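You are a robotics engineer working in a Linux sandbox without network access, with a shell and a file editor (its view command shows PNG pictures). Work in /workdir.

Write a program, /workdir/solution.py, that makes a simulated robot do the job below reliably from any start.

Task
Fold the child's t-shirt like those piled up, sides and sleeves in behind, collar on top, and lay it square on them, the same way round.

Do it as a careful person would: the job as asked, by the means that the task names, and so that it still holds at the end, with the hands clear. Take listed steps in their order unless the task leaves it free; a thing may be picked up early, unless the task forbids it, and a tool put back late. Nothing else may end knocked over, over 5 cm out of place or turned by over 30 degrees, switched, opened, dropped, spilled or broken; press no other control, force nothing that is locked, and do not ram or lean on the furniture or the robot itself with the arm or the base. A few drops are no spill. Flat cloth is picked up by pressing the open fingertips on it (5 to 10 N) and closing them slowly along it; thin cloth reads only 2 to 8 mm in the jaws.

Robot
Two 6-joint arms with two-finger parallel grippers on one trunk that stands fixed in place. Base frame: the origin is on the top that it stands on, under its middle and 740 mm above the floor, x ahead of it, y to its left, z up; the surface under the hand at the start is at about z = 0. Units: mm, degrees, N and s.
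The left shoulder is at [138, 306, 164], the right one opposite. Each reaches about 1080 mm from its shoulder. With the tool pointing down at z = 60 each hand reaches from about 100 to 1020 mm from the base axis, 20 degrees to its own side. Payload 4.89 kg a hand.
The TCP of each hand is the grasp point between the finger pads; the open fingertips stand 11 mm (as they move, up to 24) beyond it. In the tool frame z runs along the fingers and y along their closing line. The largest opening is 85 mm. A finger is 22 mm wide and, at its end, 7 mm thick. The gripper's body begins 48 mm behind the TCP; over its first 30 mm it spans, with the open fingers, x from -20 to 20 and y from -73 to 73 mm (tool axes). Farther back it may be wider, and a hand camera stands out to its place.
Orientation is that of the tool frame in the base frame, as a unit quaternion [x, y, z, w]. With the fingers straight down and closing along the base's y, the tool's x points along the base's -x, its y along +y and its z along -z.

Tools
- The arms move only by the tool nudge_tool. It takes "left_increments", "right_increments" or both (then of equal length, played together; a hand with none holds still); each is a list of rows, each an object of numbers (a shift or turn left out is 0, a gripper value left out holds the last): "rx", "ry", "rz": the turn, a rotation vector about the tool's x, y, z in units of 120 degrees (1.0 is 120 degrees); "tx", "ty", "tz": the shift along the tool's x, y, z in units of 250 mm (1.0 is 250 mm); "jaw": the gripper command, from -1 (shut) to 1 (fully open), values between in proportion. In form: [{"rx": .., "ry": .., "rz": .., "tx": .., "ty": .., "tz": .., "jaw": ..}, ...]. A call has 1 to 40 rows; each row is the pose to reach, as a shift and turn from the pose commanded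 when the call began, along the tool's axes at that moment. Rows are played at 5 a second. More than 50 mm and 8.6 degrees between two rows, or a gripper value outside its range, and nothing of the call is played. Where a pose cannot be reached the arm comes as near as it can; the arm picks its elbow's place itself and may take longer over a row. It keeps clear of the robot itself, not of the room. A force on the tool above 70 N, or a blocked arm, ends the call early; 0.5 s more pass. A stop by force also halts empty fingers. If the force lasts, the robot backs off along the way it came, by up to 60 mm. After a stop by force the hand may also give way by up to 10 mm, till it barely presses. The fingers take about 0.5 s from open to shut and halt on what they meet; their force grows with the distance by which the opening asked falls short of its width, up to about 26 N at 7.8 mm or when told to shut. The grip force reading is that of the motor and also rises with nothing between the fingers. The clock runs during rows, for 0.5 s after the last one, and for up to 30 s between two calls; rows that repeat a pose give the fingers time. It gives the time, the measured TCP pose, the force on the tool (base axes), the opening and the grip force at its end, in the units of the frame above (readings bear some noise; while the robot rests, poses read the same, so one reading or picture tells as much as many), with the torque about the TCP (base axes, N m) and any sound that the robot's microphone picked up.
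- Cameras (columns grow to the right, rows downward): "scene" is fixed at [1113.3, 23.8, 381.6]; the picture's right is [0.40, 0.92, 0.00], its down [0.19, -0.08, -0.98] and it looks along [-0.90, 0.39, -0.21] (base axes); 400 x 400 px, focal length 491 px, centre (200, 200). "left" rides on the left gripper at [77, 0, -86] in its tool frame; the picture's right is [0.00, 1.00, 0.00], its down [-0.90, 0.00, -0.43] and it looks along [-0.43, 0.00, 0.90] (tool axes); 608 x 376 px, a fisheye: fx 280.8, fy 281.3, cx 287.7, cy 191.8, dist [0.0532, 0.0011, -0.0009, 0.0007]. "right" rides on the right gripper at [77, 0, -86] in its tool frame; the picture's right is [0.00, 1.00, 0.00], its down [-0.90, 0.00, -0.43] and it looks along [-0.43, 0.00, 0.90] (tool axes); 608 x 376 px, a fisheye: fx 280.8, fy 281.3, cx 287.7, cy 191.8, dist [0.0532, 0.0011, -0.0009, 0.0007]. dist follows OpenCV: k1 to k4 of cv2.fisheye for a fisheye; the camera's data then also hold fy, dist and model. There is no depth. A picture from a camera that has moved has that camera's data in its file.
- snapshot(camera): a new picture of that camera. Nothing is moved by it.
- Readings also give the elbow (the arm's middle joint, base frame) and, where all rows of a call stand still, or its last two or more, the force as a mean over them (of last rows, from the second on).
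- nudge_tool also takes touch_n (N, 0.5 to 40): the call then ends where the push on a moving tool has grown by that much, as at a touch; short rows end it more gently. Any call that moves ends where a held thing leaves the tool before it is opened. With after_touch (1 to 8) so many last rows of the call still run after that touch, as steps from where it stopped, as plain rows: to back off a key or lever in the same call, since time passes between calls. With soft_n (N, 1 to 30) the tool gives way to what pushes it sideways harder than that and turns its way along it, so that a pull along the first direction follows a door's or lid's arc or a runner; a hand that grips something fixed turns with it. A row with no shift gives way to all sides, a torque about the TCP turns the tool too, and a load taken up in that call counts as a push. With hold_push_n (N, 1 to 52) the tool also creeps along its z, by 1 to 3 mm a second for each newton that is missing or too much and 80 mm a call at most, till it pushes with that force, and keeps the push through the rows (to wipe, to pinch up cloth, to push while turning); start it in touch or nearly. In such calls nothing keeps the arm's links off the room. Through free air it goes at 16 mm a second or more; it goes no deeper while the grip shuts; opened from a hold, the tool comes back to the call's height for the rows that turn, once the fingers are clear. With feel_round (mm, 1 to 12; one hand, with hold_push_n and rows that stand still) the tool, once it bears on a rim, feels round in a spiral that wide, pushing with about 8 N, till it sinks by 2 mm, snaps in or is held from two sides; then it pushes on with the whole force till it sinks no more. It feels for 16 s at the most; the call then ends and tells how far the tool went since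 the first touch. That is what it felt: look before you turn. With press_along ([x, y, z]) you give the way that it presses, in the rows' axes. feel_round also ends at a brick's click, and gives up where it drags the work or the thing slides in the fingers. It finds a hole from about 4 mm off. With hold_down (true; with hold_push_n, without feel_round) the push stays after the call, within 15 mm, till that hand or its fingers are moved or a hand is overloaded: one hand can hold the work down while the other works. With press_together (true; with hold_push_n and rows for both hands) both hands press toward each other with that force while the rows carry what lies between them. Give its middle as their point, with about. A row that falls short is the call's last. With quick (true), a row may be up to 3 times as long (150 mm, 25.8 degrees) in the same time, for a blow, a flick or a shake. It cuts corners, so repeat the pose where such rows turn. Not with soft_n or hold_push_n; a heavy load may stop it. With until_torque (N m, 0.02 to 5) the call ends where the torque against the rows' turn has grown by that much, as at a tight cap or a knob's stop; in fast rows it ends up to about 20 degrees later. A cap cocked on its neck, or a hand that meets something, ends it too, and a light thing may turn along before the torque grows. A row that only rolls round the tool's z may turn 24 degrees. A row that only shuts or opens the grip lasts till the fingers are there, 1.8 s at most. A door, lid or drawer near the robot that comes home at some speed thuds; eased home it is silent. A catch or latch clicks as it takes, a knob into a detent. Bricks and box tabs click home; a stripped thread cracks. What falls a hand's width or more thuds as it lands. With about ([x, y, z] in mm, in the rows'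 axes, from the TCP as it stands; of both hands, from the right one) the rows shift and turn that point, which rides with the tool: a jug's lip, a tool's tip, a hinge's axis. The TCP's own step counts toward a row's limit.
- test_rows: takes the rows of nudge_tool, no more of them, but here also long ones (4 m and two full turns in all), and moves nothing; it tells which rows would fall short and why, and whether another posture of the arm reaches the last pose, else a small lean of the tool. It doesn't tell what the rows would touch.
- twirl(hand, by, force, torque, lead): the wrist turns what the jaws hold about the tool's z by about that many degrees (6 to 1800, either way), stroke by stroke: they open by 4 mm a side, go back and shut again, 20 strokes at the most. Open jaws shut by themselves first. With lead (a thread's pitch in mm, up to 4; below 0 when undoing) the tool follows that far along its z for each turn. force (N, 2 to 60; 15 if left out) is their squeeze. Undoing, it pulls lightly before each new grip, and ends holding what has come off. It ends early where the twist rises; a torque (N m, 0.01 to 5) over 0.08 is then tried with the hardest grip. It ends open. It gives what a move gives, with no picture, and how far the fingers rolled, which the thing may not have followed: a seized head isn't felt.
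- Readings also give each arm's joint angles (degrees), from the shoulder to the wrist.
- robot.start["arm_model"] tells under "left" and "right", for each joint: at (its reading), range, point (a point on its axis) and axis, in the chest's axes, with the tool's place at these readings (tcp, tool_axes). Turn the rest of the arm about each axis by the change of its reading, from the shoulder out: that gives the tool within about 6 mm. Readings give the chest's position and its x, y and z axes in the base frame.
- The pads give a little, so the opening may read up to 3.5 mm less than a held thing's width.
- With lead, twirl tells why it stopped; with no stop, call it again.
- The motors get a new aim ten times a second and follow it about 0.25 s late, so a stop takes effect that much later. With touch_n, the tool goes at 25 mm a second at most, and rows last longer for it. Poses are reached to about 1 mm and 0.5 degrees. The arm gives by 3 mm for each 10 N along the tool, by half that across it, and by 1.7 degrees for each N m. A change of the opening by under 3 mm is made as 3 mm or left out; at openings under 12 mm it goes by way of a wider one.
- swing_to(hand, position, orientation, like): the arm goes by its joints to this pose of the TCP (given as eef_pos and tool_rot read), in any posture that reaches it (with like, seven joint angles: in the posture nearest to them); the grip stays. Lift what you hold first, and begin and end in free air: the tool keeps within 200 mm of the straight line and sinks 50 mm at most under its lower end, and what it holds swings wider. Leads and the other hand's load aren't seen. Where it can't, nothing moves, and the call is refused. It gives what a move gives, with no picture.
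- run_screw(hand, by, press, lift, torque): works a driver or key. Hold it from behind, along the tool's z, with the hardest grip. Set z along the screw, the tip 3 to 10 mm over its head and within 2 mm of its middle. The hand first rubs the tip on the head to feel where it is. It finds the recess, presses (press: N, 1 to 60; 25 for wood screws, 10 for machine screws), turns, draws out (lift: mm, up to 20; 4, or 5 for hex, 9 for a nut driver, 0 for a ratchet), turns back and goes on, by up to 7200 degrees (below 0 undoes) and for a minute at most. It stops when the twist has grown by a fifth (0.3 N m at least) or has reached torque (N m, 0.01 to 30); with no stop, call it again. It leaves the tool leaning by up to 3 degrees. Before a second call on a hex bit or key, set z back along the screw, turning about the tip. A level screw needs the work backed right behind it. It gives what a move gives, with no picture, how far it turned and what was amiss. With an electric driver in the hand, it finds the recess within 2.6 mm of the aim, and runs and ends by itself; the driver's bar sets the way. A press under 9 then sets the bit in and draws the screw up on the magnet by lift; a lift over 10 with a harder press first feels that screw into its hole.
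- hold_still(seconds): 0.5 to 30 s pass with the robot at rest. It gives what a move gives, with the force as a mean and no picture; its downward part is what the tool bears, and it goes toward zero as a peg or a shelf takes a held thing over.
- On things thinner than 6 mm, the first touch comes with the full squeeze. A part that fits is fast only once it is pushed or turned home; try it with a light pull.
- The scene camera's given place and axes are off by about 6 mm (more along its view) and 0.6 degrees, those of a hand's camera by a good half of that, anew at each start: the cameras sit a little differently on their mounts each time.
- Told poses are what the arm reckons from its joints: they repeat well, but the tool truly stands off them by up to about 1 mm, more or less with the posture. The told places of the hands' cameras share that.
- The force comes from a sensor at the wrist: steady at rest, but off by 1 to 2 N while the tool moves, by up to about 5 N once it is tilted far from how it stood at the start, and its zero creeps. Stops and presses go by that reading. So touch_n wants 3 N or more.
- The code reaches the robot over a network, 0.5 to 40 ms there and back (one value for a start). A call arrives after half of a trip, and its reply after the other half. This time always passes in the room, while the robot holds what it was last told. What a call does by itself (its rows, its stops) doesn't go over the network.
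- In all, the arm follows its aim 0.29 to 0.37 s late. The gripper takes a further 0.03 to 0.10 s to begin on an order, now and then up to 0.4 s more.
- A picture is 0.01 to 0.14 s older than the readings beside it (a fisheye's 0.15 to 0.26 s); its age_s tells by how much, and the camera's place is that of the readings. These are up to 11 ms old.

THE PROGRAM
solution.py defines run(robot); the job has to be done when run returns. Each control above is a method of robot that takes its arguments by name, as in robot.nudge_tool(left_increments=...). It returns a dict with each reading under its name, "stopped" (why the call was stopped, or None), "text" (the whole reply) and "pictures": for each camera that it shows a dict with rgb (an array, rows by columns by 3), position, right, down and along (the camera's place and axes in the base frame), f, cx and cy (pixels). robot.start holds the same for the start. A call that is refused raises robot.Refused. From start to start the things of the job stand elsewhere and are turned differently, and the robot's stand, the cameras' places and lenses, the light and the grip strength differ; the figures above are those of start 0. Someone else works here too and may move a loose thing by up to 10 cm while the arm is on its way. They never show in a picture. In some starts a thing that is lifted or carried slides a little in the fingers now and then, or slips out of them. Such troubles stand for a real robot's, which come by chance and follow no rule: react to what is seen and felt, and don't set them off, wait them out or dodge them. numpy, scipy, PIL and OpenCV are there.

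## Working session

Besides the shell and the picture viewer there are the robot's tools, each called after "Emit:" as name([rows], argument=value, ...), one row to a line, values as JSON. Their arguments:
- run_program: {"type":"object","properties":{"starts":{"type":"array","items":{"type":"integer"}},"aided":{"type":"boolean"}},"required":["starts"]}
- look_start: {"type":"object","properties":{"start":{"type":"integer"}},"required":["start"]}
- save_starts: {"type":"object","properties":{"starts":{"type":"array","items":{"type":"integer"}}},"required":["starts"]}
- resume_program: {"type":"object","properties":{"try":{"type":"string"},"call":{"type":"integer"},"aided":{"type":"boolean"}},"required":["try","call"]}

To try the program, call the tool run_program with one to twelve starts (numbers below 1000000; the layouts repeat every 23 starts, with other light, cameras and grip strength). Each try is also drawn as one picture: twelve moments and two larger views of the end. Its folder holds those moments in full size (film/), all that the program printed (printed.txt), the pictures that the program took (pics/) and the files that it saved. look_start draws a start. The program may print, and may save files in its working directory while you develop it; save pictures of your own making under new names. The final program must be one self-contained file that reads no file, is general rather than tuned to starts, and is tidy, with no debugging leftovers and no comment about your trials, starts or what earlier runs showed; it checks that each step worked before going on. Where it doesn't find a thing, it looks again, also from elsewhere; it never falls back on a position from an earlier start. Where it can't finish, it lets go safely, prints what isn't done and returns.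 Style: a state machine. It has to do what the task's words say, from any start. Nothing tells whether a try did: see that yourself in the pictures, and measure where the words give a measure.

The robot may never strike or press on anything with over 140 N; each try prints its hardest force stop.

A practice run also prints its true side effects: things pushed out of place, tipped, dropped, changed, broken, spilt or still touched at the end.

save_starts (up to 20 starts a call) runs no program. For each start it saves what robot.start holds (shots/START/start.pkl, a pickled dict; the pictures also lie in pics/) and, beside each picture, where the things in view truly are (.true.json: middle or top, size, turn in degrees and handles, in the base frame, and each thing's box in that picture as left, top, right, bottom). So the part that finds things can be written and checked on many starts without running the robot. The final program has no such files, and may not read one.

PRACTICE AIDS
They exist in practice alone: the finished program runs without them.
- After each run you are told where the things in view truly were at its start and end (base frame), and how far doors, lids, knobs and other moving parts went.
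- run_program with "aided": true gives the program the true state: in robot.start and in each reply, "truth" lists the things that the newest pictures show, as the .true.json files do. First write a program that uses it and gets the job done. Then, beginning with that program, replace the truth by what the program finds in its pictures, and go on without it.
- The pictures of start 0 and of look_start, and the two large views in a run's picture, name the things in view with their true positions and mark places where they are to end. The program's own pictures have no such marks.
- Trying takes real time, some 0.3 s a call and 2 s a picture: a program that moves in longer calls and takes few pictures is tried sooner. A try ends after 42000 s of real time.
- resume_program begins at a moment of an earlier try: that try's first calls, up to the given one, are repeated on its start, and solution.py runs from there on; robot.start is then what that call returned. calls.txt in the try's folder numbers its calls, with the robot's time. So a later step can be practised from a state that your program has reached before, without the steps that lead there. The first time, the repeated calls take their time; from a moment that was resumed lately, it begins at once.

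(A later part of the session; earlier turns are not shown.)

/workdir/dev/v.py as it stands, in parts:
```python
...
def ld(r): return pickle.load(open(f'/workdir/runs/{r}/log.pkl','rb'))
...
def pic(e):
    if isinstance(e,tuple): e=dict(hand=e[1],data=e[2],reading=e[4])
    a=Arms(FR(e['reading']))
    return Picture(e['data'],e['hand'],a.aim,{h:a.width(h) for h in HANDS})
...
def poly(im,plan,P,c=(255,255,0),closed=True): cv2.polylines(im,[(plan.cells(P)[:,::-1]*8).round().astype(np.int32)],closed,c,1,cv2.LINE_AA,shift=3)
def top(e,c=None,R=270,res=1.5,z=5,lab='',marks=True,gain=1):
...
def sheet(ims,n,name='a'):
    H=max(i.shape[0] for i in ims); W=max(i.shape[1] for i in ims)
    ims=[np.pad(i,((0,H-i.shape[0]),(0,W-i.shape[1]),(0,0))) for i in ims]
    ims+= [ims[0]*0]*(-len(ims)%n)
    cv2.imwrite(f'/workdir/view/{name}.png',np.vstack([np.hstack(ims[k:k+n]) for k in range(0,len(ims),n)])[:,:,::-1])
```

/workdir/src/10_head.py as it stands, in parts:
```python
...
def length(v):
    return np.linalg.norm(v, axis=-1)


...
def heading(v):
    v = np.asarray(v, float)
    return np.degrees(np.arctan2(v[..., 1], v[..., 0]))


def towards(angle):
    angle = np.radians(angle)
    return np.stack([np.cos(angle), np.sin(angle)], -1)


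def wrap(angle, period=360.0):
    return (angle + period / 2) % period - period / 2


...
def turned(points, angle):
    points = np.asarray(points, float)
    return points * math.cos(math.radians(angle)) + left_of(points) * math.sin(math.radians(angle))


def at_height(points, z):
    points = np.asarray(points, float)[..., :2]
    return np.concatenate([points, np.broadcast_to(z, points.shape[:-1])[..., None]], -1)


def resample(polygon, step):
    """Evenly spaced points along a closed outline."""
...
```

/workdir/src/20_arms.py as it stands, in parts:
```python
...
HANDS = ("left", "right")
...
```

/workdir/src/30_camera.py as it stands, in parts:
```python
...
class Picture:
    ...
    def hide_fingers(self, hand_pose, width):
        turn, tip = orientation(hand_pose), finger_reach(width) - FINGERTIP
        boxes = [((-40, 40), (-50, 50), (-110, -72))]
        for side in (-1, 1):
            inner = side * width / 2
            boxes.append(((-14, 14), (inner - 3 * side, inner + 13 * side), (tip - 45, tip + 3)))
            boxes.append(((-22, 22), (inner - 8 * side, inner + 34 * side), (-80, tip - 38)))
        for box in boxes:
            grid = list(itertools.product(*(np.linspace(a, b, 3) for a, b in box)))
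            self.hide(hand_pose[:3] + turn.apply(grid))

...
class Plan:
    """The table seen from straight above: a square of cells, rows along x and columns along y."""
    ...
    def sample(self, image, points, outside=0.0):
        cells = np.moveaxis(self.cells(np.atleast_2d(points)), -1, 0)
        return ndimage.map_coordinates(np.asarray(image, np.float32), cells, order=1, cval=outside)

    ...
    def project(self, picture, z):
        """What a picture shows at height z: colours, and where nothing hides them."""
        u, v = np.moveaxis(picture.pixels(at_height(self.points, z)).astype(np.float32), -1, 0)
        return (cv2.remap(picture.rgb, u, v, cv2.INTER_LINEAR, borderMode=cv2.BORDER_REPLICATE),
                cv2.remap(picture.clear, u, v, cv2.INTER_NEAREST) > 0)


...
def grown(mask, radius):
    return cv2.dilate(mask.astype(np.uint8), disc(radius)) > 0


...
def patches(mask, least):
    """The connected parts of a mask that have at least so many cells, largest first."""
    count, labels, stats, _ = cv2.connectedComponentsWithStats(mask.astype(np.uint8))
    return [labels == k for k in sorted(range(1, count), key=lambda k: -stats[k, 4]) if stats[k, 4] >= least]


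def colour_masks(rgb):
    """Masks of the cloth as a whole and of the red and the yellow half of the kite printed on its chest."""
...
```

View /workdir/view/a.png

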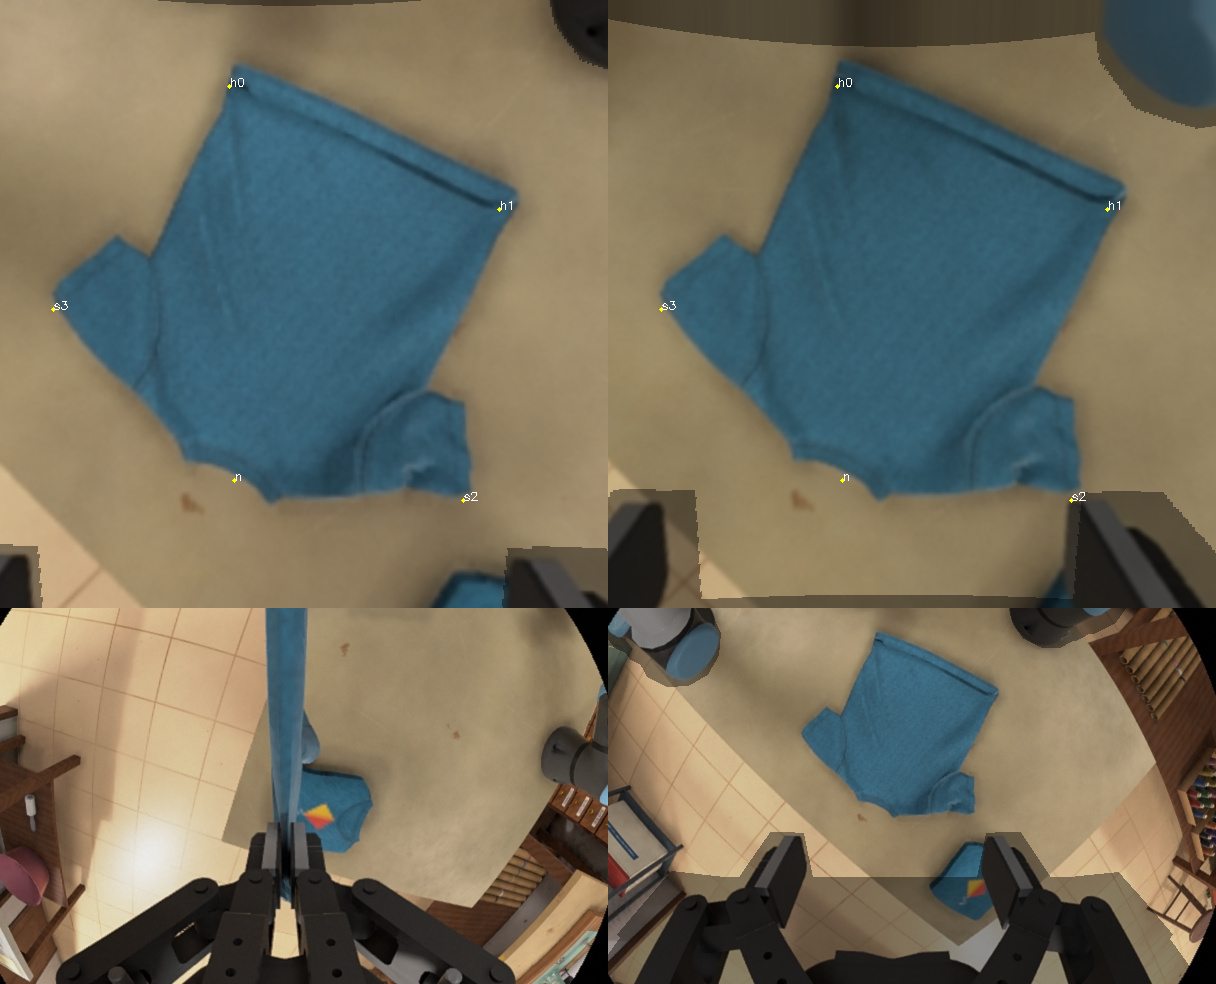

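```bash
cd /workdir; python3 - <<'E'
import re
s=open('src/30_camera.py').read()
s=s.replace("boxes = [((-40, 40), (-50, 50), (-110, -72))]","boxes = [((-24, 24), (-45, 45), (-100, -72))]")
s=s.replace("boxes.append(((-22, 22), (inner - 8 * side, inner + 34 * side), (-80, tip - 38)))","boxes.append(((-20, 20), (inner - 4 * side, inner + 30 * side), (-80, tip - 44)))")
open('src/30_camera.py','w').write(s)
E
cat > src/40_scene.py <<'E'
# ---------------------------------------------------------------- the table and the pile

def mirrored(half):
    """A whole outline from its right half, which runs from the bottom to the top."""
    half = np.array(half, float)
    return np.vstack([half, half[::-1] * [-1, 1]])


class Frame:
    """Where a shirt-shaped thing lies: its own y points to the collar."""

    def __init__(self, origin, collar):
        self.origin, self.collar = np.array(origin, float), float(wrap(collar))

    def place(self, points):
        return self.origin + turned(points, self.collar - 90)

    def own(self, points):
        return turned(np.asarray(points, float) - self.origin, 90 - self.collar)


PILE_SIZE = np.array([180.0, 199.0])
PILE_OUTLINE = mirrored([(70, -92), (84, -78), (85, 55), (74, 72), (52, 84), (44, 95), (20, 86), (1, 84)])
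PILE_KITE = np.array([0.0, -4.0])


def find_table(pictures, known):
    """The table's edges as (outward normal, offset): straight edges at z = 0 in two pictures or more."""
    plan, edges = Plan((450, 0), 880, 4.0), []
    for picture in pictures:
        rgb, clear = plan.project(picture, 0.0)
        clear = ~grown(~clear | colour_masks(rgb)[0], 5)
        smooth = cv2.GaussianBlur(np.log(rgb + 15), (0, 0), 1.2)
        dx, dy = np.gradient(smooth, axis=(0, 1))
        xx, yy, xy = (cv2.blur((a * b).sum(-1), (3, 3)) for a, b in ((dx, dx), (dy, dy), (dx, dy)))
        strength = np.sqrt(np.hypot(xx - yy, 2 * xy))
        keep = clear & (strength > 0.012)
        edges.append((plan.points[keep], heading(np.column_stack([(xx - yy)[keep], 2 * xy[keep]])) / 2,
                      np.minimum(strength[keep] / 0.04, 1)))
    offsets = np.arange(-400, 1300, 4.0)
    support = np.zeros((360, len(offsets) - 1))
    for angle in range(360):
        votes = []
        for points, normal, weight in edges:
            along = abs(wrap(normal - angle, 180)) < 10
            votes.append(np.histogram(points[along] @ towards(angle), offsets, weights=weight[along])[0])
        votes = np.sort(ndimage.gaussian_filter1d(np.array(votes), 1, axis=1), axis=0)
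        support[angle] = votes[-2] * (offsets[:-1] > (known @ towards(angle)).max() + 40)
    first = int(np.argmax(support.max(1).reshape(4, 90).sum(0)))
    table = []
    for angle in range(first, 360, 90):
        votes = support[angle]
        peaks = np.nonzero((votes >= max(20, 0.45 * votes.max())) & (votes == ndimage.maximum_filter1d(votes, 9)))[0]
        if len(peaks):
            table.append((towards(angle), offsets[peaks[0]] + 2))
    return table


def table_margin(table, points):
    return np.min([np.full(points.shape[:-1], 1000.0)] + [offset - points @ normal for normal, offset in table], 0)


def find_kites(plan, reds, yellows):
    """The frames of whole kite prints; the yellow half is on the wearer's left."""
    kites = []
    for patch in patches(grown(reds | yellows, 1), 700 / plan.cell ** 2):
        halves = [plan.points[patch & colour] for colour in (reds, yellows)]
        if min(len(half) for half in halves) * plan.cell ** 2 > 300:
            red, yellow = (half.mean(0) for half in halves)
            kites.append(Frame((red + yellow) / 2, heading(yellow - red) + 90))
    return kites


def fit_outline(plan, depth, clear, outline, guess):
    """Settle an outline on the edge of a mask; returns its frame and the share of it that is seen to match."""
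    rim = resample(outline, 6)

    def misses(p):
        points = Frame(p[:2], p[2]).place(rim)
        return plan.sample(depth, points, -50) * (plan.sample(clear, points) > 0.9)

    best = min((optimize.least_squares(misses, [*guess.origin, guess.collar + turn], loss="cauchy", f_scale=3,
                                       diff_step=1e-3, max_nfev=30) for turn in (-12, 0, 12)), key=lambda r: r.cost)
    frame = Frame(best.x[:2], best.x[2])
    return frame, np.mean((abs(best.fun) < 7) & (plan.sample(clear, frame.place(rim)) > 0.9))


def find_pile(picture, top, near, half):
    """The pile as one picture shows it, or None: (frame, match, place of its kite)."""
    plan = Plan(near, half)
    rgb, clear = plan.project(picture, top - 6)
    cloth, reds, yellows = colour_masks(rgb)
    depth, found = plan.depth(cloth & clear), []
    for kite in find_kites(plan, reds & clear, yellows & clear):
        frame, match = fit_outline(plan, depth, ~grown(~clear, 2), PILE_OUTLINE, Frame(kite.place(-PILE_KITE), kite.collar))
        if match > 0.4 and length(frame.own(kite.origin) - PILE_KITE) < 22:
            found.append((frame, match, at_height(kite.origin, top - 6)))
    return max(found, key=lambda f: f[1], default=None)


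E
cat > dev/t5.py <<'E'
from v import *
import json,time
ims=[]
for s in range(23):
    d=pickle.load(open(f'../shots/{s}/start.pkl','rb'))
    th={}
    for c in ['left','right','scene']:
        for t in json.load(open(f'../shots/{s}/pics/000_{c}.true.json'))['things']: th[t['name']]=t
    P=[pic(dict(hand=h,data=d['pictures'][h],reading=d)) for h in HANDS]
    t0=time.time()
    known=np.array([(60,420),(60,-420),(0,0),th['small t-shirt']['centre'][:2]])
    T=find_table(P,known)
    f=[find_pile(p,41,(500,0),750) for p in P]
    tp=th.get('folded t-shirt')
    print(s,[(round(heading(n)),o) for n,o in T],[x and (x[0].origin.round().tolist(),round(x[0].collar-90),round(x[1],2),x[0].own(x[2][:2]).round().tolist()) for x in f],tp and (tp['centre'],tp['yaw']),'%.1fs'%(time.time()-t0))
for r in ['005_start5','005_start11']:
    L=ld(r); P=[pic(e) for e in L]
    print([(round(heading(n)),o) for n,o in find_table(P[:2],np.array([(60,420),(60,-420),(0,0)]))])
    c,a={'005_start5':((330,-500),42),'005_start11':((385,43),116)}[r]
    for k in (1,4):
        im,pl=top(L[k],c,140,.8,35,marks=False); F=Frame(c,a)
        poly(im,pl,F.place(mirrored([(90,-99.5),(90,99.5)])),(255,0,0))
        x=find_pile(P[k],41,c,200); print(x[0].origin,x[0].collar,x[1],x[0].own(x[2][:2])); poly(im,pl,x[0].place(PILE_OUTLINE))
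        ims.append(im)
sheet(ims,4)
E
cd dev; python3 t5.py
```

```text
0 [(45, np.float64(866.0)), (135, np.float64(314.0)), (-45, np.float64(478.0))] [None, None] ([708.0, 291.0, 30.0], 42.0) 1.7s
1 [(44, np.float64(862.0)), (-46, np.float64(462.0))] [None, ([675.0, 306.0], -124, np.float64(0.67), [-10.0, 1.0])] ([671.0, 316.0, 10.0], 55.0) 1.5s
2 [(-45, np.float64(478.0))] [None, None] ([687.0, 338.0, 10.0], 52.0) 1.4s
3 [(44, np.float64(850.0)), (-46, np.float64(454.0))] [None, None] ([705.0, 286.0, 10.0], 52.0) 1.4s
4 [(45, np.float64(854.0)), (135, np.float64(314.0)), (-45, np.float64(486.0))] [None, None] ([719.0, 300.0, 10.0], 37.0) 1.4s
5 [(45, np.float64(458.0)), (-45, np.float64(718.0))] [None, ([326.0, -511.0], -231, np.float64(0.73), [-1.0, 1.0])] ([326.0, -500.0, 10.0], -49.0) 1.5s
6 [(44, np.float64(426.0)), (-46, np.float64(858.0))] [None, None] ([393.0, -634.0, 10.0], -48.0) 1.3s
7 [(45, np.float64(870.0)), (-45, np.float64(474.0))] [None, None] None 1.1s
8 [(46, np.float64(870.0)), (-44, np.float64(478.0))] [None, None] ([663.0, 332.0, 10.0], 46.0) 1.0s
9 [(45, np.float64(406.0)), (-45, np.float64(866.0))] [None, ([392.0, -610.0], -225, np.float64(0.88), [-8.0, 1.0])] ([401.0, -604.0, 10.0], -46.0) 1.8s
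10 [(45, np.float64(854.0)), (-45, np.float64(470.0))] [None, None] ([705.0, 279.0, 10.0], 53.0) 1.1s
11 [(47, np.float64(466.0))] [None, ([389.0, 38.0], -154, np.float64(0.94), [-5.0, 2.0])] ([388.0, 38.0, 10.0], 25.0) 1.6s
12 [(45, np.float64(498.0)), (-45, np.float64(718.0))] [None, ([325.0, -493.0], -228, np.float64(0.67), [-2.0, 2.0])] ([325.0, -487.0, 10.0], -47.0) 1.6s
13 [(45, np.float64(470.0)), (-45, np.float64(478.0))] [([419.0, 63.0], -134, np.float64(0.8), [4.0, 17.0]), ([426.0, 52.0], -134, np.float64(0.9), [-5.0, 2.0])] ([420.0, 55.0, 10.0], 46.0) 1.9s
14 [(45, np.float64(850.0)), (135, np.float64(306.0)), (-45, np.float64(482.0))] [None, None] None 1.4s
15 [(45, np.float64(406.0)), (-45, np.float64(866.0))] [None, ([385.0, -611.0], -242, np.float64(0.95), [-3.0, -0.0])] ([387.0, -606.0, 10.0], -63.0) 2.0s
16 [(45, np.float64(866.0)), (135, np.float64(314.0)), (-45, np.float64(470.0))] [None, None] None 1.5s
17 [(45, np.float64(474.0)), (-45, np.float64(714.0))] [([285.0, -487.0], -234, np.float64(0.49), [-8.0, 16.0]), ([278.0, -499.0], -234, np.float64(0.82), [-1.0, 2.0])] ([281.0, -496.0, 10.0], -54.0) 2.3s
18 [(45, np.float64(450.0)), (-45, np.float64(710.0))] [None, None] ([290.0, -487.0, 10.0], -43.0) 1.9s
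19 [(44, np.float64(474.0)), (-46, np.float64(722.0))] [None, None] ([306.0, -485.0, 10.0], -36.0) 1.7s
20 [(45, np.float64(438.0)), (-45, np.float64(866.0))] [None, ([391.0, -607.0], -229, np.float64(0.94), [-7.0, 2.0])] ([396.0, -601.0, 10.0], -50.0) 2.0s
21 [(42, np.float64(498.0)), (-48, np.float64(818.0))] [None, ([380.0, -535.0], -211, np.float64(0.71), [-4.0, -0.0])] ([382.0, -528.0, 10.0], -30.0) 2.1s
22 [(46, np.float64(438.0)), (-44, np.float64(710.0))] [None, ([292.0, -514.0], -212, np.float64(0.92), [-3.0, 1.0])] ([288.0, -503.0, 10.0], -33.0) 2.1s
[(45, np.float64(470.0)), (-135, np.float64(322.0)), (-45, np.float64(714.0))]
[ 319.52269496 -502.14320228] -136.27674361562467 0.8165137614678899 [-8.48545826  5.32839421]
[ 326.97326632 -514.33970765] -136.84295125158138 0.8807339449541285 [-1.6032498   0.34369211]
[(46, np.float64(466.0)), (-44, np.float64(474.0))]
[383.10362774  32.49524427] -60.638492180410026 0.5504587155963303 [-11.3475066   -0.53843006]
[390.63492992  40.2968424 ] -62.6794871869934 0.8715596330275229 [-3.66461383  3.02347805]
```

View /workdir/view/a.png

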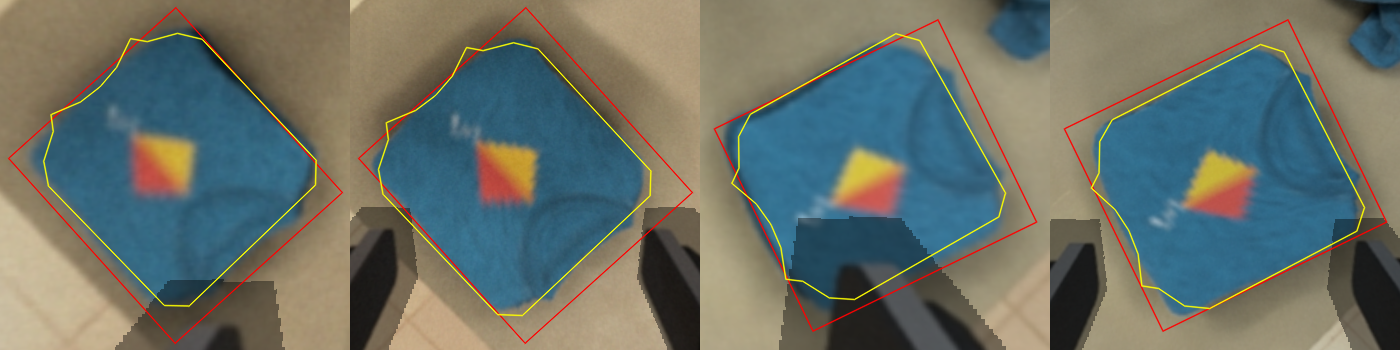

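```bash
cd /workdir; ls; ls src dev runs | head -100; wc -l src/* dev/*.py
```

```text
dev
pics
runs
shots
solution.py
src
start0
view
dev:
base.py
e1.py
e2.py
e3.py
e4.py
hooks.py
mk.sh
overview.py
t1.py
t2.py
t3.py
t4.py
t5.py
v.py

runs:
002_start1
004_start0
005_start0
005_start11
005_start23
005_start5
006_start0
006_start1
006_start17
006_start18
006_start19
006_start2
006_start22
006_start3
006_start42
006_start45
006_start5
006_start6
007_start3
008_start18

src:
10_head.py
20_arms.py
30_camera.py
40_scene.py
   68 src/10_head.py
  203 src/20_arms.py
  122 src/30_camera.py
  100 src/40_scene.py
  161 dev/base.py
   17 dev/e1.py
   53 dev/e2.py
   68 dev/e3.py
   61 dev/e4.py
   29 dev/hooks.py
   16 dev/overview.py
    7 dev/t1.py
   22 dev/t2.py
   18 dev/t3.py
    5 dev/t4.py
   25 dev/t5.py
   32 dev/v.py
 1007 total
```

```bash
cd /workdir; cat src/10_head.py src/20_arms.py
```

```text
"""Spread out a crumpled t-shirt, fold it like those on the pile and lay it on them.

Lengths are in mm and angles in degrees, in the robot's base frame.  The pose of a hand
is [x, y, z, yaw, lean_x, lean_y]: the place of the shut fingertips, the turn about the
vertical, and how far the top of the hand leans toward x and y.
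"""
import itertools
import math

import cv2
import numpy as np
from scipy import ndimage, optimize
from scipy.spatial import cKDTree
from scipy.spatial.transform import Rotation


class Setback(Exception):
    """A step did not work; the state machine looks again and carries on from what it sees."""


# ---------------------------------------------------------------- plane geometry

def length(v):
    return np.linalg.norm(v, axis=-1)


def unit(v):
    v = np.asarray(v, float)
    return v / np.maximum(length(v), 1e-9)[..., None]


def heading(v):
    v = np.asarray(v, float)
    return np.degrees(np.arctan2(v[..., 1], v[..., 0]))


def towards(angle):
    angle = np.radians(angle)
    return np.stack([np.cos(angle), np.sin(angle)], -1)


def wrap(angle, period=360.0):
    return (angle + period / 2) % period - period / 2


def left_of(v):
    v = np.asarray(v, float)
    return np.stack([-v[..., 1], v[..., 0]], -1)


def turned(points, angle):
    points = np.asarray(points, float)
    return points * math.cos(math.radians(angle)) + left_of(points) * math.sin(math.radians(angle))


def at_height(points, z):
    points = np.asarray(points, float)[..., :2]
    return np.concatenate([points, np.broadcast_to(z, points.shape[:-1])[..., None]], -1)


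def resample(polygon, step):
    """Evenly spaced points along a closed outline."""
    closed = np.vstack([polygon, polygon[:1]])
    run = np.concatenate([[0], np.cumsum(length(np.diff(closed, axis=0)))])
    at = np.linspace(0, run[-1], max(int(run[-1] / step), 3), endpoint=False)
    return np.column_stack([np.interp(at, run, closed[:, 0]), np.interp(at, run, closed[:, 1])])


# ---------------------------------------------------------------- the arms

HANDS = ("left", "right")
OTHER = {"left": "right", "right": "left"}
SIDE = {"left": 1, "right": -1}
SHOULDER = {"left": np.array([60.0, 420.0, 164.0]), "right": np.array([60.0, -420.0, 164.0])}
UPPER_ARM, FOREARM, WRIST_OFFSET, WRIST_LINK, HAND_LENGTH = 425.0, 392.0, 134.0, 100.0, 266.0
FINGERTIP = 24.0
OPEN = 85.0
ROW_SHIFT, ROW_TURN = 46.0, 8.0
TRAVEL_HEIGHT = 130.0
FINGERS_DOWN = Rotation.from_quat([0, 1, 0, 0])
TRUNK = np.array([[-10, 0, 20, 55], [-10, 0, 85, 65]] + [[-25, 0, z, 30] for z in range(140, 1000, 45)], float)


def pose(place, z, yaw=0.0, lean=(0.0, 0.0)):
    return np.array([place[0], place[1], z, yaw, lean[0], lean[1]], float)


def raised(hand_pose, z):
    return pose(hand_pose, z, hand_pose[3], hand_pose[4:])


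def swing(lean):
    lean = np.asarray(lean, float)
    return Rotation.from_rotvec(at_height(left_of(lean), 0.0), degrees=True)


def orientation(poses):
    yaw = poses[..., 3:4] * np.array([0.0, 0.0, 1.0])
    return swing(poses[..., 4:]) * Rotation.from_rotvec(yaw, degrees=True) * FINGERS_DOWN


def finger_reach(width):
    """How far the fingertips stand beyond the TCP at an opening."""
    return 11.0 + 0.92 * (math.sqrt(57.15 ** 2 - (width / 2 - 4.9) ** 2) - 43.0)


def arm_shape(hand, poses, width=45.0):
    """Spheres (n, k, 4) that cover an arm at these poses, and how far each is within reach."""
    axes = orientation(poses).as_matrix()
    x, y, z = axes[..., 0], axes[..., 1], axes[..., 2]
    tip, shoulder = poses[:, :3], SHOULDER[hand]
    wrist = tip - HAND_LENGTH * z
    radius = length(wrist[:, :2] - shoulder[:2])
    bearing = heading(wrist - shoulder) + SIDE[hand] * np.degrees(
        np.arcsin(WRIST_OFFSET / np.maximum(radius, WRIST_OFFSET)))
    ahead = at_height(towards(bearing), 0.0)
    inward = -SIDE[hand] * at_height(towards(bearing + 90), 0.0)
    link = unit(np.cross(z, -SIDE[hand] * inward))
    knee = wrist - WRIST_LINK * link
    span = knee - WRIST_OFFSET * inward - shoulder
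    out, far = (span * ahead).sum(-1), length(span)
    rise = np.arctan2(span[:, 2], out) + np.arccos(np.clip(
        (far ** 2 + UPPER_ARM ** 2 - FOREARM ** 2) / (2 * far * UPPER_ARM), -1, 1))
    elbow = shoulder + UPPER_ARM * at_height(ahead * np.cos(rise)[:, None], np.sin(rise))
    slack = np.minimum.reduce([UPPER_ARM + FOREARM - 8 - far, far - 140, radius - WRIST_OFFSET - 40,
                               3 * (166 - abs(poses[:, 3] - bearing)), 3 * (165 - abs(bearing))])
    rods = [(shoulder - [0, 0, 130] + 0 * tip, shoulder + 0 * tip, 72, 3),
            (shoulder + 70 * inward, shoulder + 145 * inward, 68, 2),
            (shoulder + 138 * inward, elbow + 138 * inward, 58, 7),
            (elbow, shoulder + span, 48, 7),
            (shoulder + span, knee, 46, 3),
            (knee - 15 * link, wrist, 46, 3),
            (wrist - 15 * z, tip - 110 * z, 44, 5),
            (tip - 112 * z + 80 * x, tip - 125 * z + 55 * x, 28, 2),
            (tip - 72 * z - (width / 2 + 10) * y, tip - 72 * z + (width / 2 + 10) * y, 23, 3),
            (tip - 38 * z - (width / 2 + 4) * y, tip - 38 * z + (width / 2 + 4) * y, 15, 2),
            (tip - 12 * z - width / 2 * y, tip - 12 * z + width / 2 * y, 12, 2)]
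    spheres = [np.column_stack([a + (b - a) * part, np.full(len(tip), size)])
               for a, b, size, count in rods for part in np.linspace(0, 1, count)]
    return np.stack(spheres, 1), slack


def gap(first, second):
    """The least distance between two sets of spheres, for each pose."""
    apart = length(first[..., :, None, :3] - second[..., None, :, :3])
    return (apart - first[..., :, None, 3] - second[..., None, :, 3]).min((-1, -2))


def own_room(hand, poses, width=45.0):
    """The spheres of one arm and its margin to its limits, to itself and to the trunk."""
    spheres, slack = arm_shape(hand, poses, width)
    to_itself = gap(spheres[:, 22:], spheres[:, :10])
    return spheres, np.minimum.reduce([slack, to_itself, gap(spheres[:, 5:], TRUNK)])


def room(paths, width=45.0):
    """The least margin of both arms along paths of equal length."""
    (left, left_room), (right, right_room) = (own_room(h, np.atleast_2d(paths[h]), width) for h in HANDS)
    return min(left_room.min(), right_room.min(), gap(left, right).min())


def parked(hand):
    return pose((400, 520 * SIDE[hand]), 380)


def rows_through(keys, shift=ROW_SHIFT):
    """Split key poses of both hands into rows that the robot accepts; returns rows and key numbers."""
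    count = max(len(path) for path in keys.values())
    keys = {h: np.array(list(path) + [path[-1]] * (count - len(path))) for h, path in keys.items()}
    at = []
    for k in range(count - 1):
        steps = [path[k + 1] - path[k] for path in keys.values()]
        needed = max(max((length(s[:3]) + 0.5 * length(s[4:])) / shift, length(s[3:]) * 1.05 / ROW_TURN)
                     for s in steps)
        at.extend(k + np.arange(1, math.ceil(max(needed, 1)) + 1) / math.ceil(max(needed, 1)))
    return {h: np.column_stack([np.interp(at, range(count), c) for c in path.T]) for h, path in keys.items()}


class Arms:
    """Moves both hands through poses and keeps track of what was commanded."""

    def __init__(self, robot):
        self.robot = robot
        self.reading = robot.start
        self.aim = {}
        for hand in HANDS:
            self.aim[hand] = self.measured(hand)

    def measured(self, hand):
        turn = Rotation.from_quat(self.reading[hand + "_tool_rot"])
        along = turn.apply([0, 0, 1])
        lean = -unit(along[:2]) * math.degrees(math.acos(np.clip(-along[2], -1, 1)))
        yaw = heading((swing(lean).inv() * turn).apply([-1, 0, 0]))
        tip = np.array(self.reading[hand + "_eef_pos"]) + FINGERTIP * along
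        bearing = heading(tip - SHOULDER[hand])
        near = self.aim[hand][3] if hand in self.aim else bearing
        return pose(tip, tip[2], near + wrap(yaw - near), lean)

    def width(self, hand):
        return self.reading[hand + "_width"]

    def force(self, hand):
        return np.array(self.reading[hand + "_contact_force"])

    def holds(self, hand):
        return 0.9 < self.width(hand) < 35

    def play(self, rows, jaws=None, **options):
        """Send rows of poses, with an opening (one, or one a row) for some hands; returns why it stopped."""
        count = len(next(iter(rows.values())))
        for first in range(0, count, 40):
            part, call = slice(first, first + 40), {}
            for hand, poses in rows.items():
                both = np.vstack([self.aim[hand], poses[part]])
                turns = orientation(both)
                tcp = both[:, :3] - turns.apply([0, 0, FINGERTIP])
                steps = np.hstack([turns[0].inv().apply(tcp[1:] - tcp[0]) / 250,
                                   (turns[0].inv() * turns[1:]).as_rotvec(degrees=True) / 120])
                call[hand + "_increments"] = [dict(zip(("tx", "ty", "tz", "rx", "ry", "rz"), step.tolist()))
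                                              for step in steps]
                if jaws and hand in jaws:
                    for row, width in zip(call[hand + "_increments"], np.broadcast_to(jaws[hand], count)[part]):
                        row["jaw"] = float(2 * width / OPEN - 1)
            self.reading = self.robot.nudge_tool(**call, **options)
            stopped = self.reading["stopped"]
            for hand, poses in rows.items():
                self.aim[hand] = poses[part][-1]
                reached = self.measured(hand)
                if length(reached[:3] - self.aim[hand][:3]) > 10:
                    stopped = stopped or "the %s hand fell short" % hand
            if stopped:
                self.aim.update({hand: self.measured(hand) for hand in rows})
                return stopped
        return None

    def move(self, keys, jaws=None, shift=ROW_SHIFT, **options):
        """Move through key poses in straight lines; any stop that was not asked for is a setback."""
        rows = rows_through({h: [self.aim[h], *path] for h, path in keys.items()}, shift)
        stopped = self.play(rows, jaws, **options)
        if stopped and not ("touch_n" in options and "as was asked" in stopped):
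            raise Setback(stopped)
        return bool(stopped)

    def route(self, goals):
        """Key poses that take empty hands to their goals over the cloth and clear of each other."""
        goals = {h: goals.get(h, self.aim[h]) for h in HANDS}
        moving = [h for h in HANDS if length(goals[h] - self.aim[h]) > 1]
        start, end = ({h: raised(p[h], max(p[h][2], TRAVEL_HEIGHT)) if h in moving else p[h] for h in HANDS}
                      for p in (self.aim, goals))
        aside = {h: parked(h) if h in moving else start[h] for h in HANDS}
        detours = [[]] + [[{**start, h: end[h]}] for h in moving]
        detours += [[{**start, h: aside[h]}, {**end, h: aside[h]}] for h in moving] + [[aside]]
        best = None
        for number, detour in enumerate(detours):
            stops = [start, *detour, end]
            margin = room(rows_through({h: [stop[h] for stop in stops] for h in HANDS}))
            score = min(margin, 20) - number
            if best is None or score > best[0]:
                best = score, stops
            if margin >= 20:
                break
        stops = [self.aim, *best[1], goals]
        stops = [b for a, b in zip(stops, stops[1:]) if any(length(a[h] - b[h]) > 1 for h in HANDS)]
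        return {h: [stop[h] for stop in stops] for h in moving}

    def travel(self, goals, jaws=None):
        keys = self.route(goals)
        if keys:
            self.move(keys, jaws)
```

```bash
cd /workdir; cat src/30_camera.py src/40_scene.py; cat dev/hooks.py dev/mk.sh
```

```text
# ---------------------------------------------------------------- pictures

class Picture:
    """A picture of a hand camera, with the pixels that show the robot itself marked."""

    def __init__(self, data, hand, poses, widths):
        self.rgb = np.asarray(data["rgb"], np.float32)
        self.place = np.array(data["position"], float)
        self.axes = np.array([data["right"], data["down"], data["along"]], float)
        self.focal = np.array([data["f"], data.get("fy", data["f"])])
        self.centre = np.array([data["cx"], data["cy"]])
        self.distortion = np.array(data["dist"], float)
        self.clear = np.ones(self.rgb.shape[:2], np.uint8)
        self.hide_fingers(poses[hand], widths[hand])
        self.hide_spheres(TRUNK)
        for arm in HANDS:
            spheres = arm_shape(arm, poses[arm][None], widths[arm])[0][0]
            self.hide_spheres(spheres[:19] if arm == hand else spheres)

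    def pixels(self, points):
        ray = (np.asarray(points, float) - self.place) @ self.axes.T
        off_axis = length(ray[..., :2]) + 1e-9
        angle = np.arctan2(off_axis, ray[..., 2])
        bent = angle * np.polyval([*self.distortion[::-1], 1], np.minimum(angle, 1.5) ** 2)
        return self.centre + self.focal * ray[..., :2] * (bent / off_axis)[..., None]

    def hide(self, points):
        cv2.fillConvexPoly(self.clear, cv2.convexHull(self.pixels(points).round().astype(np.int32)), 0)

    def hide_fingers(self, hand_pose, width):
        turn, tip = orientation(hand_pose), finger_reach(width) - FINGERTIP
        boxes = [((-24, 24), (-45, 45), (-100, -72))]
        for side in (-1, 1):
            inner = side * width / 2
            boxes.append(((-14, 14), (inner - 3 * side, inner + 13 * side), (tip - 45, tip + 3)))
            boxes.append(((-20, 20), (inner - 4 * side, inner + 30 * side), (-80, tip - 44)))
        for box in boxes:
            grid = list(itertools.product(*(np.linspace(a, b, 3) for a, b in box)))
            self.hide(hand_pose[:3] + turn.apply(grid))

    def hide_spheres(self, spheres):
        ring = towards(np.arange(0, 360, 30))
        for sphere in spheres:
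            sight = sphere[:3] - self.place
            if unit(sight) @ self.axes[2] > 0.1 and length(sight) > 1.5 * sphere[3]:
                across = unit(np.cross(sight, self.axes[0] + 0.01 * self.axes[1]))
                self.hide(sphere[:3] + (1.15 * sphere[3] + 4) * ring @ [across, np.cross(unit(sight), across)])


class Plan:
    """The table seen from straight above: a square of cells, rows along x and columns along y."""

    def __init__(self, centre, half, cell=2.0):
        self.cell = cell
        self.corner = np.asarray(centre, float)[:2] - half
        self.size = int(2 * half / cell)
        self.points = self.place(np.stack(np.mgrid[:self.size, :self.size], -1))

    def place(self, cells):
        return self.corner + np.asarray(cells, float) * self.cell

    def cells(self, points):
        return (np.asarray(points, float) - self.corner) / self.cell

    def sample(self, image, points, outside=0.0):
        cells = np.moveaxis(self.cells(np.atleast_2d(points)), -1, 0)
        return ndimage.map_coordinates(np.asarray(image, np.float32), cells, order=1, cval=outside)

    def fill(self, *polygons):
        mask = np.zeros((self.size, self.size), np.uint8)
        for polygon in polygons:
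            cv2.fillPoly(mask, [(self.cells(polygon)[:, ::-1] * 8).round().astype(np.int32)], 1, shift=3)
        return mask > 0

    def outline(self, mask):
        contours, _ = cv2.findContours(mask.astype(np.uint8), cv2.RETR_EXTERNAL, cv2.CHAIN_APPROX_NONE)
        return self.place(max(contours, key=cv2.contourArea)[:, 0, ::-1])

    def depth(self, mask):
        """The distance to the edge of a mask: positive inside, negative outside."""
        inside, outside = (cv2.distanceTransform(m.astype(np.uint8), cv2.DIST_L2, 5) for m in (mask, ~mask))
        return np.where(mask, inside - 0.5, 0.5 - outside) * self.cell

    def project(self, picture, z):
        """What a picture shows at height z: colours, and where nothing hides them."""
        u, v = np.moveaxis(picture.pixels(at_height(self.points, z)).astype(np.float32), -1, 0)
        return (cv2.remap(picture.rgb, u, v, cv2.INTER_LINEAR, borderMode=cv2.BORDER_REPLICATE),
                cv2.remap(picture.clear, u, v, cv2.INTER_NEAREST) > 0)


def disc(radius):
    return cv2.getStructuringElement(cv2.MORPH_ELLIPSE, (2 * int(radius) + 1,) * 2)


def grown(mask, radius):
    return cv2.dilate(mask.astype(np.uint8), disc(radius)) > 0


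def opened(mask, radius):
    return cv2.morphologyEx(mask.astype(np.uint8), cv2.MORPH_OPEN, disc(radius)) > 0


def patches(mask, least):
    """The connected parts of a mask that have at least so many cells, largest first."""
    count, labels, stats, _ = cv2.connectedComponentsWithStats(mask.astype(np.uint8))
    return [labels == k for k in sorted(range(1, count), key=lambda k: -stats[k, 4]) if stats[k, 4] >= least]


def colour_masks(rgb):
    """Masks of the cloth as a whole and of the red and the yellow half of the kite printed on its chest."""
    red, green, blue = np.moveaxis(cv2.GaussianBlur(rgb, (0, 0), 0.7), -1, 0)
    total = red + green + blue + 20
    teal = opened((blue - red > 0.04 * total) & (green - red > 0.02 * total), 1)
    enclosed = ndimage.binary_fill_holes(cv2.morphologyEx(teal.astype(np.uint8), cv2.MORPH_CLOSE, disc(2)))
    near = grown(teal, 10)
    reds = opened(near & (red - green > 0.2 * total) & (red > 90), 1)
    yellows = opened(near & ~reds & (red - blue > np.where(enclosed, 0.2, 0.3) * total)
                     & (green - blue > np.where(enclosed, 0.14, 0.22) * total) & (red > 90), 1)
    cloth = cv2.morphologyEx((teal | reds | yellows).astype(np.uint8), cv2.MORPH_CLOSE, disc(2))
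    return ndimage.binary_fill_holes(cloth), reds, yellows


# ---------------------------------------------------------------- the table and the pile

def mirrored(half):
    """A whole outline from its right half, which runs from the bottom to the top."""
    half = np.array(half, float)
    return np.vstack([half, half[::-1] * [-1, 1]])


class Frame:
    """Where a shirt-shaped thing lies: its own y points to the collar."""

    def __init__(self, origin, collar):
        self.origin, self.collar = np.array(origin, float), float(wrap(collar))

    def place(self, points):
        return self.origin + turned(points, self.collar - 90)

    def own(self, points):
        return turned(np.asarray(points, float) - self.origin, 90 - self.collar)


PILE_SIZE = np.array([180.0, 199.0])
PILE_OUTLINE = mirrored([(70, -92), (84, -78), (85, 55), (74, 72), (52, 84), (44, 95), (20, 86), (1, 84)])
PILE_KITE = np.array([0.0, -4.0])


def find_table(pictures, known):
    """The table's edges as (outward normal, offset): straight edges at z = 0 in two pictures or more."""
    plan, edges = Plan((450, 0), 880, 4.0), []
    for picture in pictures:
        rgb, clear = plan.project(picture, 0.0)
        clear = ~grown(~clear | colour_masks(rgb)[0], 5)
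        smooth = cv2.GaussianBlur(np.log(rgb + 15), (0, 0), 1.2)
        dx, dy = np.gradient(smooth, axis=(0, 1))
        xx, yy, xy = (cv2.blur((a * b).sum(-1), (3, 3)) for a, b in ((dx, dx), (dy, dy), (dx, dy)))
        strength = np.sqrt(np.hypot(xx - yy, 2 * xy))
        keep = clear & (strength > 0.012)
        edges.append((plan.points[keep], heading(np.column_stack([(xx - yy)[keep], 2 * xy[keep]])) / 2,
                      np.minimum(strength[keep] / 0.04, 1)))
    offsets = np.arange(-400, 1300, 4.0)
    support = np.zeros((360, len(offsets) - 1))
    for angle in range(360):
        votes = []
        for points, normal, weight in edges:
            along = abs(wrap(normal - angle, 180)) < 10
            votes.append(np.histogram(points[along] @ towards(angle), offsets, weights=weight[along])[0])
        votes = np.sort(ndimage.gaussian_filter1d(np.array(votes), 1, axis=1), axis=0)
        support[angle] = votes[-2] * (offsets[:-1] > (known @ towards(angle)).max() + 40)
    first = int(np.argmax(support.max(1).reshape(4, 90).sum(0)))
    table = []
    for angle in range(first, 360, 90):
        votes = support[angle]
        peaks = np.nonzero((votes >= max(20, 0.45 * votes.max())) & (votes == ndimage.maximum_filter1d(votes, 9)))[0]
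        if len(peaks):
            table.append((towards(angle), offsets[peaks[0]] + 2))
    return table


def table_margin(table, points):
    return np.min([np.full(points.shape[:-1], 1000.0)] + [offset - points @ normal for normal, offset in table], 0)


def find_kites(plan, reds, yellows):
    """The frames of whole kite prints; the yellow half is on the wearer's left."""
    kites = []
    for patch in patches(grown(reds | yellows, 1), 700 / plan.cell ** 2):
        halves = [plan.points[patch & colour] for colour in (reds, yellows)]
        if min(len(half) for half in halves) * plan.cell ** 2 > 300:
            red, yellow = (half.mean(0) for half in halves)
            kites.append(Frame((red + yellow) / 2, heading(yellow - red) + 90))
    return kites


def fit_outline(plan, depth, clear, outline, guess):
    """Settle an outline on the edge of a mask; returns its frame and the share of it that is seen to match."""
    rim = resample(outline, 6)

    def misses(p):
        points = Frame(p[:2], p[2]).place(rim)
        return plan.sample(depth, points, -50) * (plan.sample(clear, points) > 0.9)

    best = min((optimize.least_squares(misses, [*guess.origin, guess.collar + turn], loss="cauchy", f_scale=3,
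                                       diff_step=1e-3, max_nfev=30) for turn in (-12, 0, 12)), key=lambda r: r.cost)
    frame = Frame(best.x[:2], best.x[2])
    return frame, np.mean((abs(best.fun) < 7) & (plan.sample(clear, frame.place(rim)) > 0.9))


def find_pile(picture, top, near, half):
    """The pile as one picture shows it, or None: (frame, match, place of its kite)."""
    plan = Plan(near, half)
    rgb, clear = plan.project(picture, top - 6)
    cloth, reds, yellows = colour_masks(rgb)
    depth, found = plan.depth(cloth & clear), []
    for kite in find_kites(plan, reds & clear, yellows & clear):
        frame, match = fit_outline(plan, depth, ~grown(~clear, 2), PILE_OUTLINE, Frame(kite.place(-PILE_KITE), kite.collar))
        if match > 0.4 and length(frame.own(kite.origin) - PILE_KITE) < 22:
            found.append((frame, match, at_height(kite.origin, top - 6)))
    return max(found, key=lambda f: f[1], default=None)



# ================================================================ development hooks
import os, pickle, time, traceback
T0 = time.time()
LOG = []
def dlog(*a):
    with open("dev.txt", "a") as f: print(*a, file=f)
def start_no(): return int(os.getcwd().split("start")[-1].split("_")[0])
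def tee(truth):
    for t in truth or []:
        if t["name"] == "small t-shirt": return t
class Spy:
    def __init__(s, robot):
        s.r = robot; s.start = robot.start; s.Refused = robot.Refused; s.n = 0; s.last = robot.start; s.truth = robot.start.get("truth")
    def __getattr__(s, name):
        def f(**kw):
            r = getattr(s.r, name)(**kw); s.n += 1
            if name == "snapshot":
                s.truth = r.get("truth"); t = tee(s.truth)
                LOG.append(dict(call=s.n, hand=kw["camera"], data=dict(r["pictures"][kw["camera"]]), truth=s.truth, reading={k: v for k, v in s.last.items() if k not in ("pictures", "arm_model", "text")}))
                dlog(s.n, "snap#%d" % (len(LOG) - 1), kw["camera"], t and (t["own_corners"], t["neck"], t["lies_open"], t["top_z"]))
                pickle.dump(LOG, open("log.pkl", "wb"))
            elif name == "test_rows": pass
            else:
                s.last = r
                rows = max([len(v) for k, v in kw.items() if k.endswith("increments")] + [0])
                dlog(s.n, "t=%.1f real=%.0f rows=%d" % (r["clock"], time.time() - T0, rows), *["|%s %s w%.1f g%.0f F%s" % (h[0], [round(v) for v in r[h + "_eef_pos"]], r[h + "_width"], r[h + "_grip_force"], r[h + "_contact_force"]) for h in HANDS], (r["stopped"] or "")[:90])
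            return r
        return f
#!/bin/bash
cd /workdir; cat src/*.py "$@" > solution.py
```

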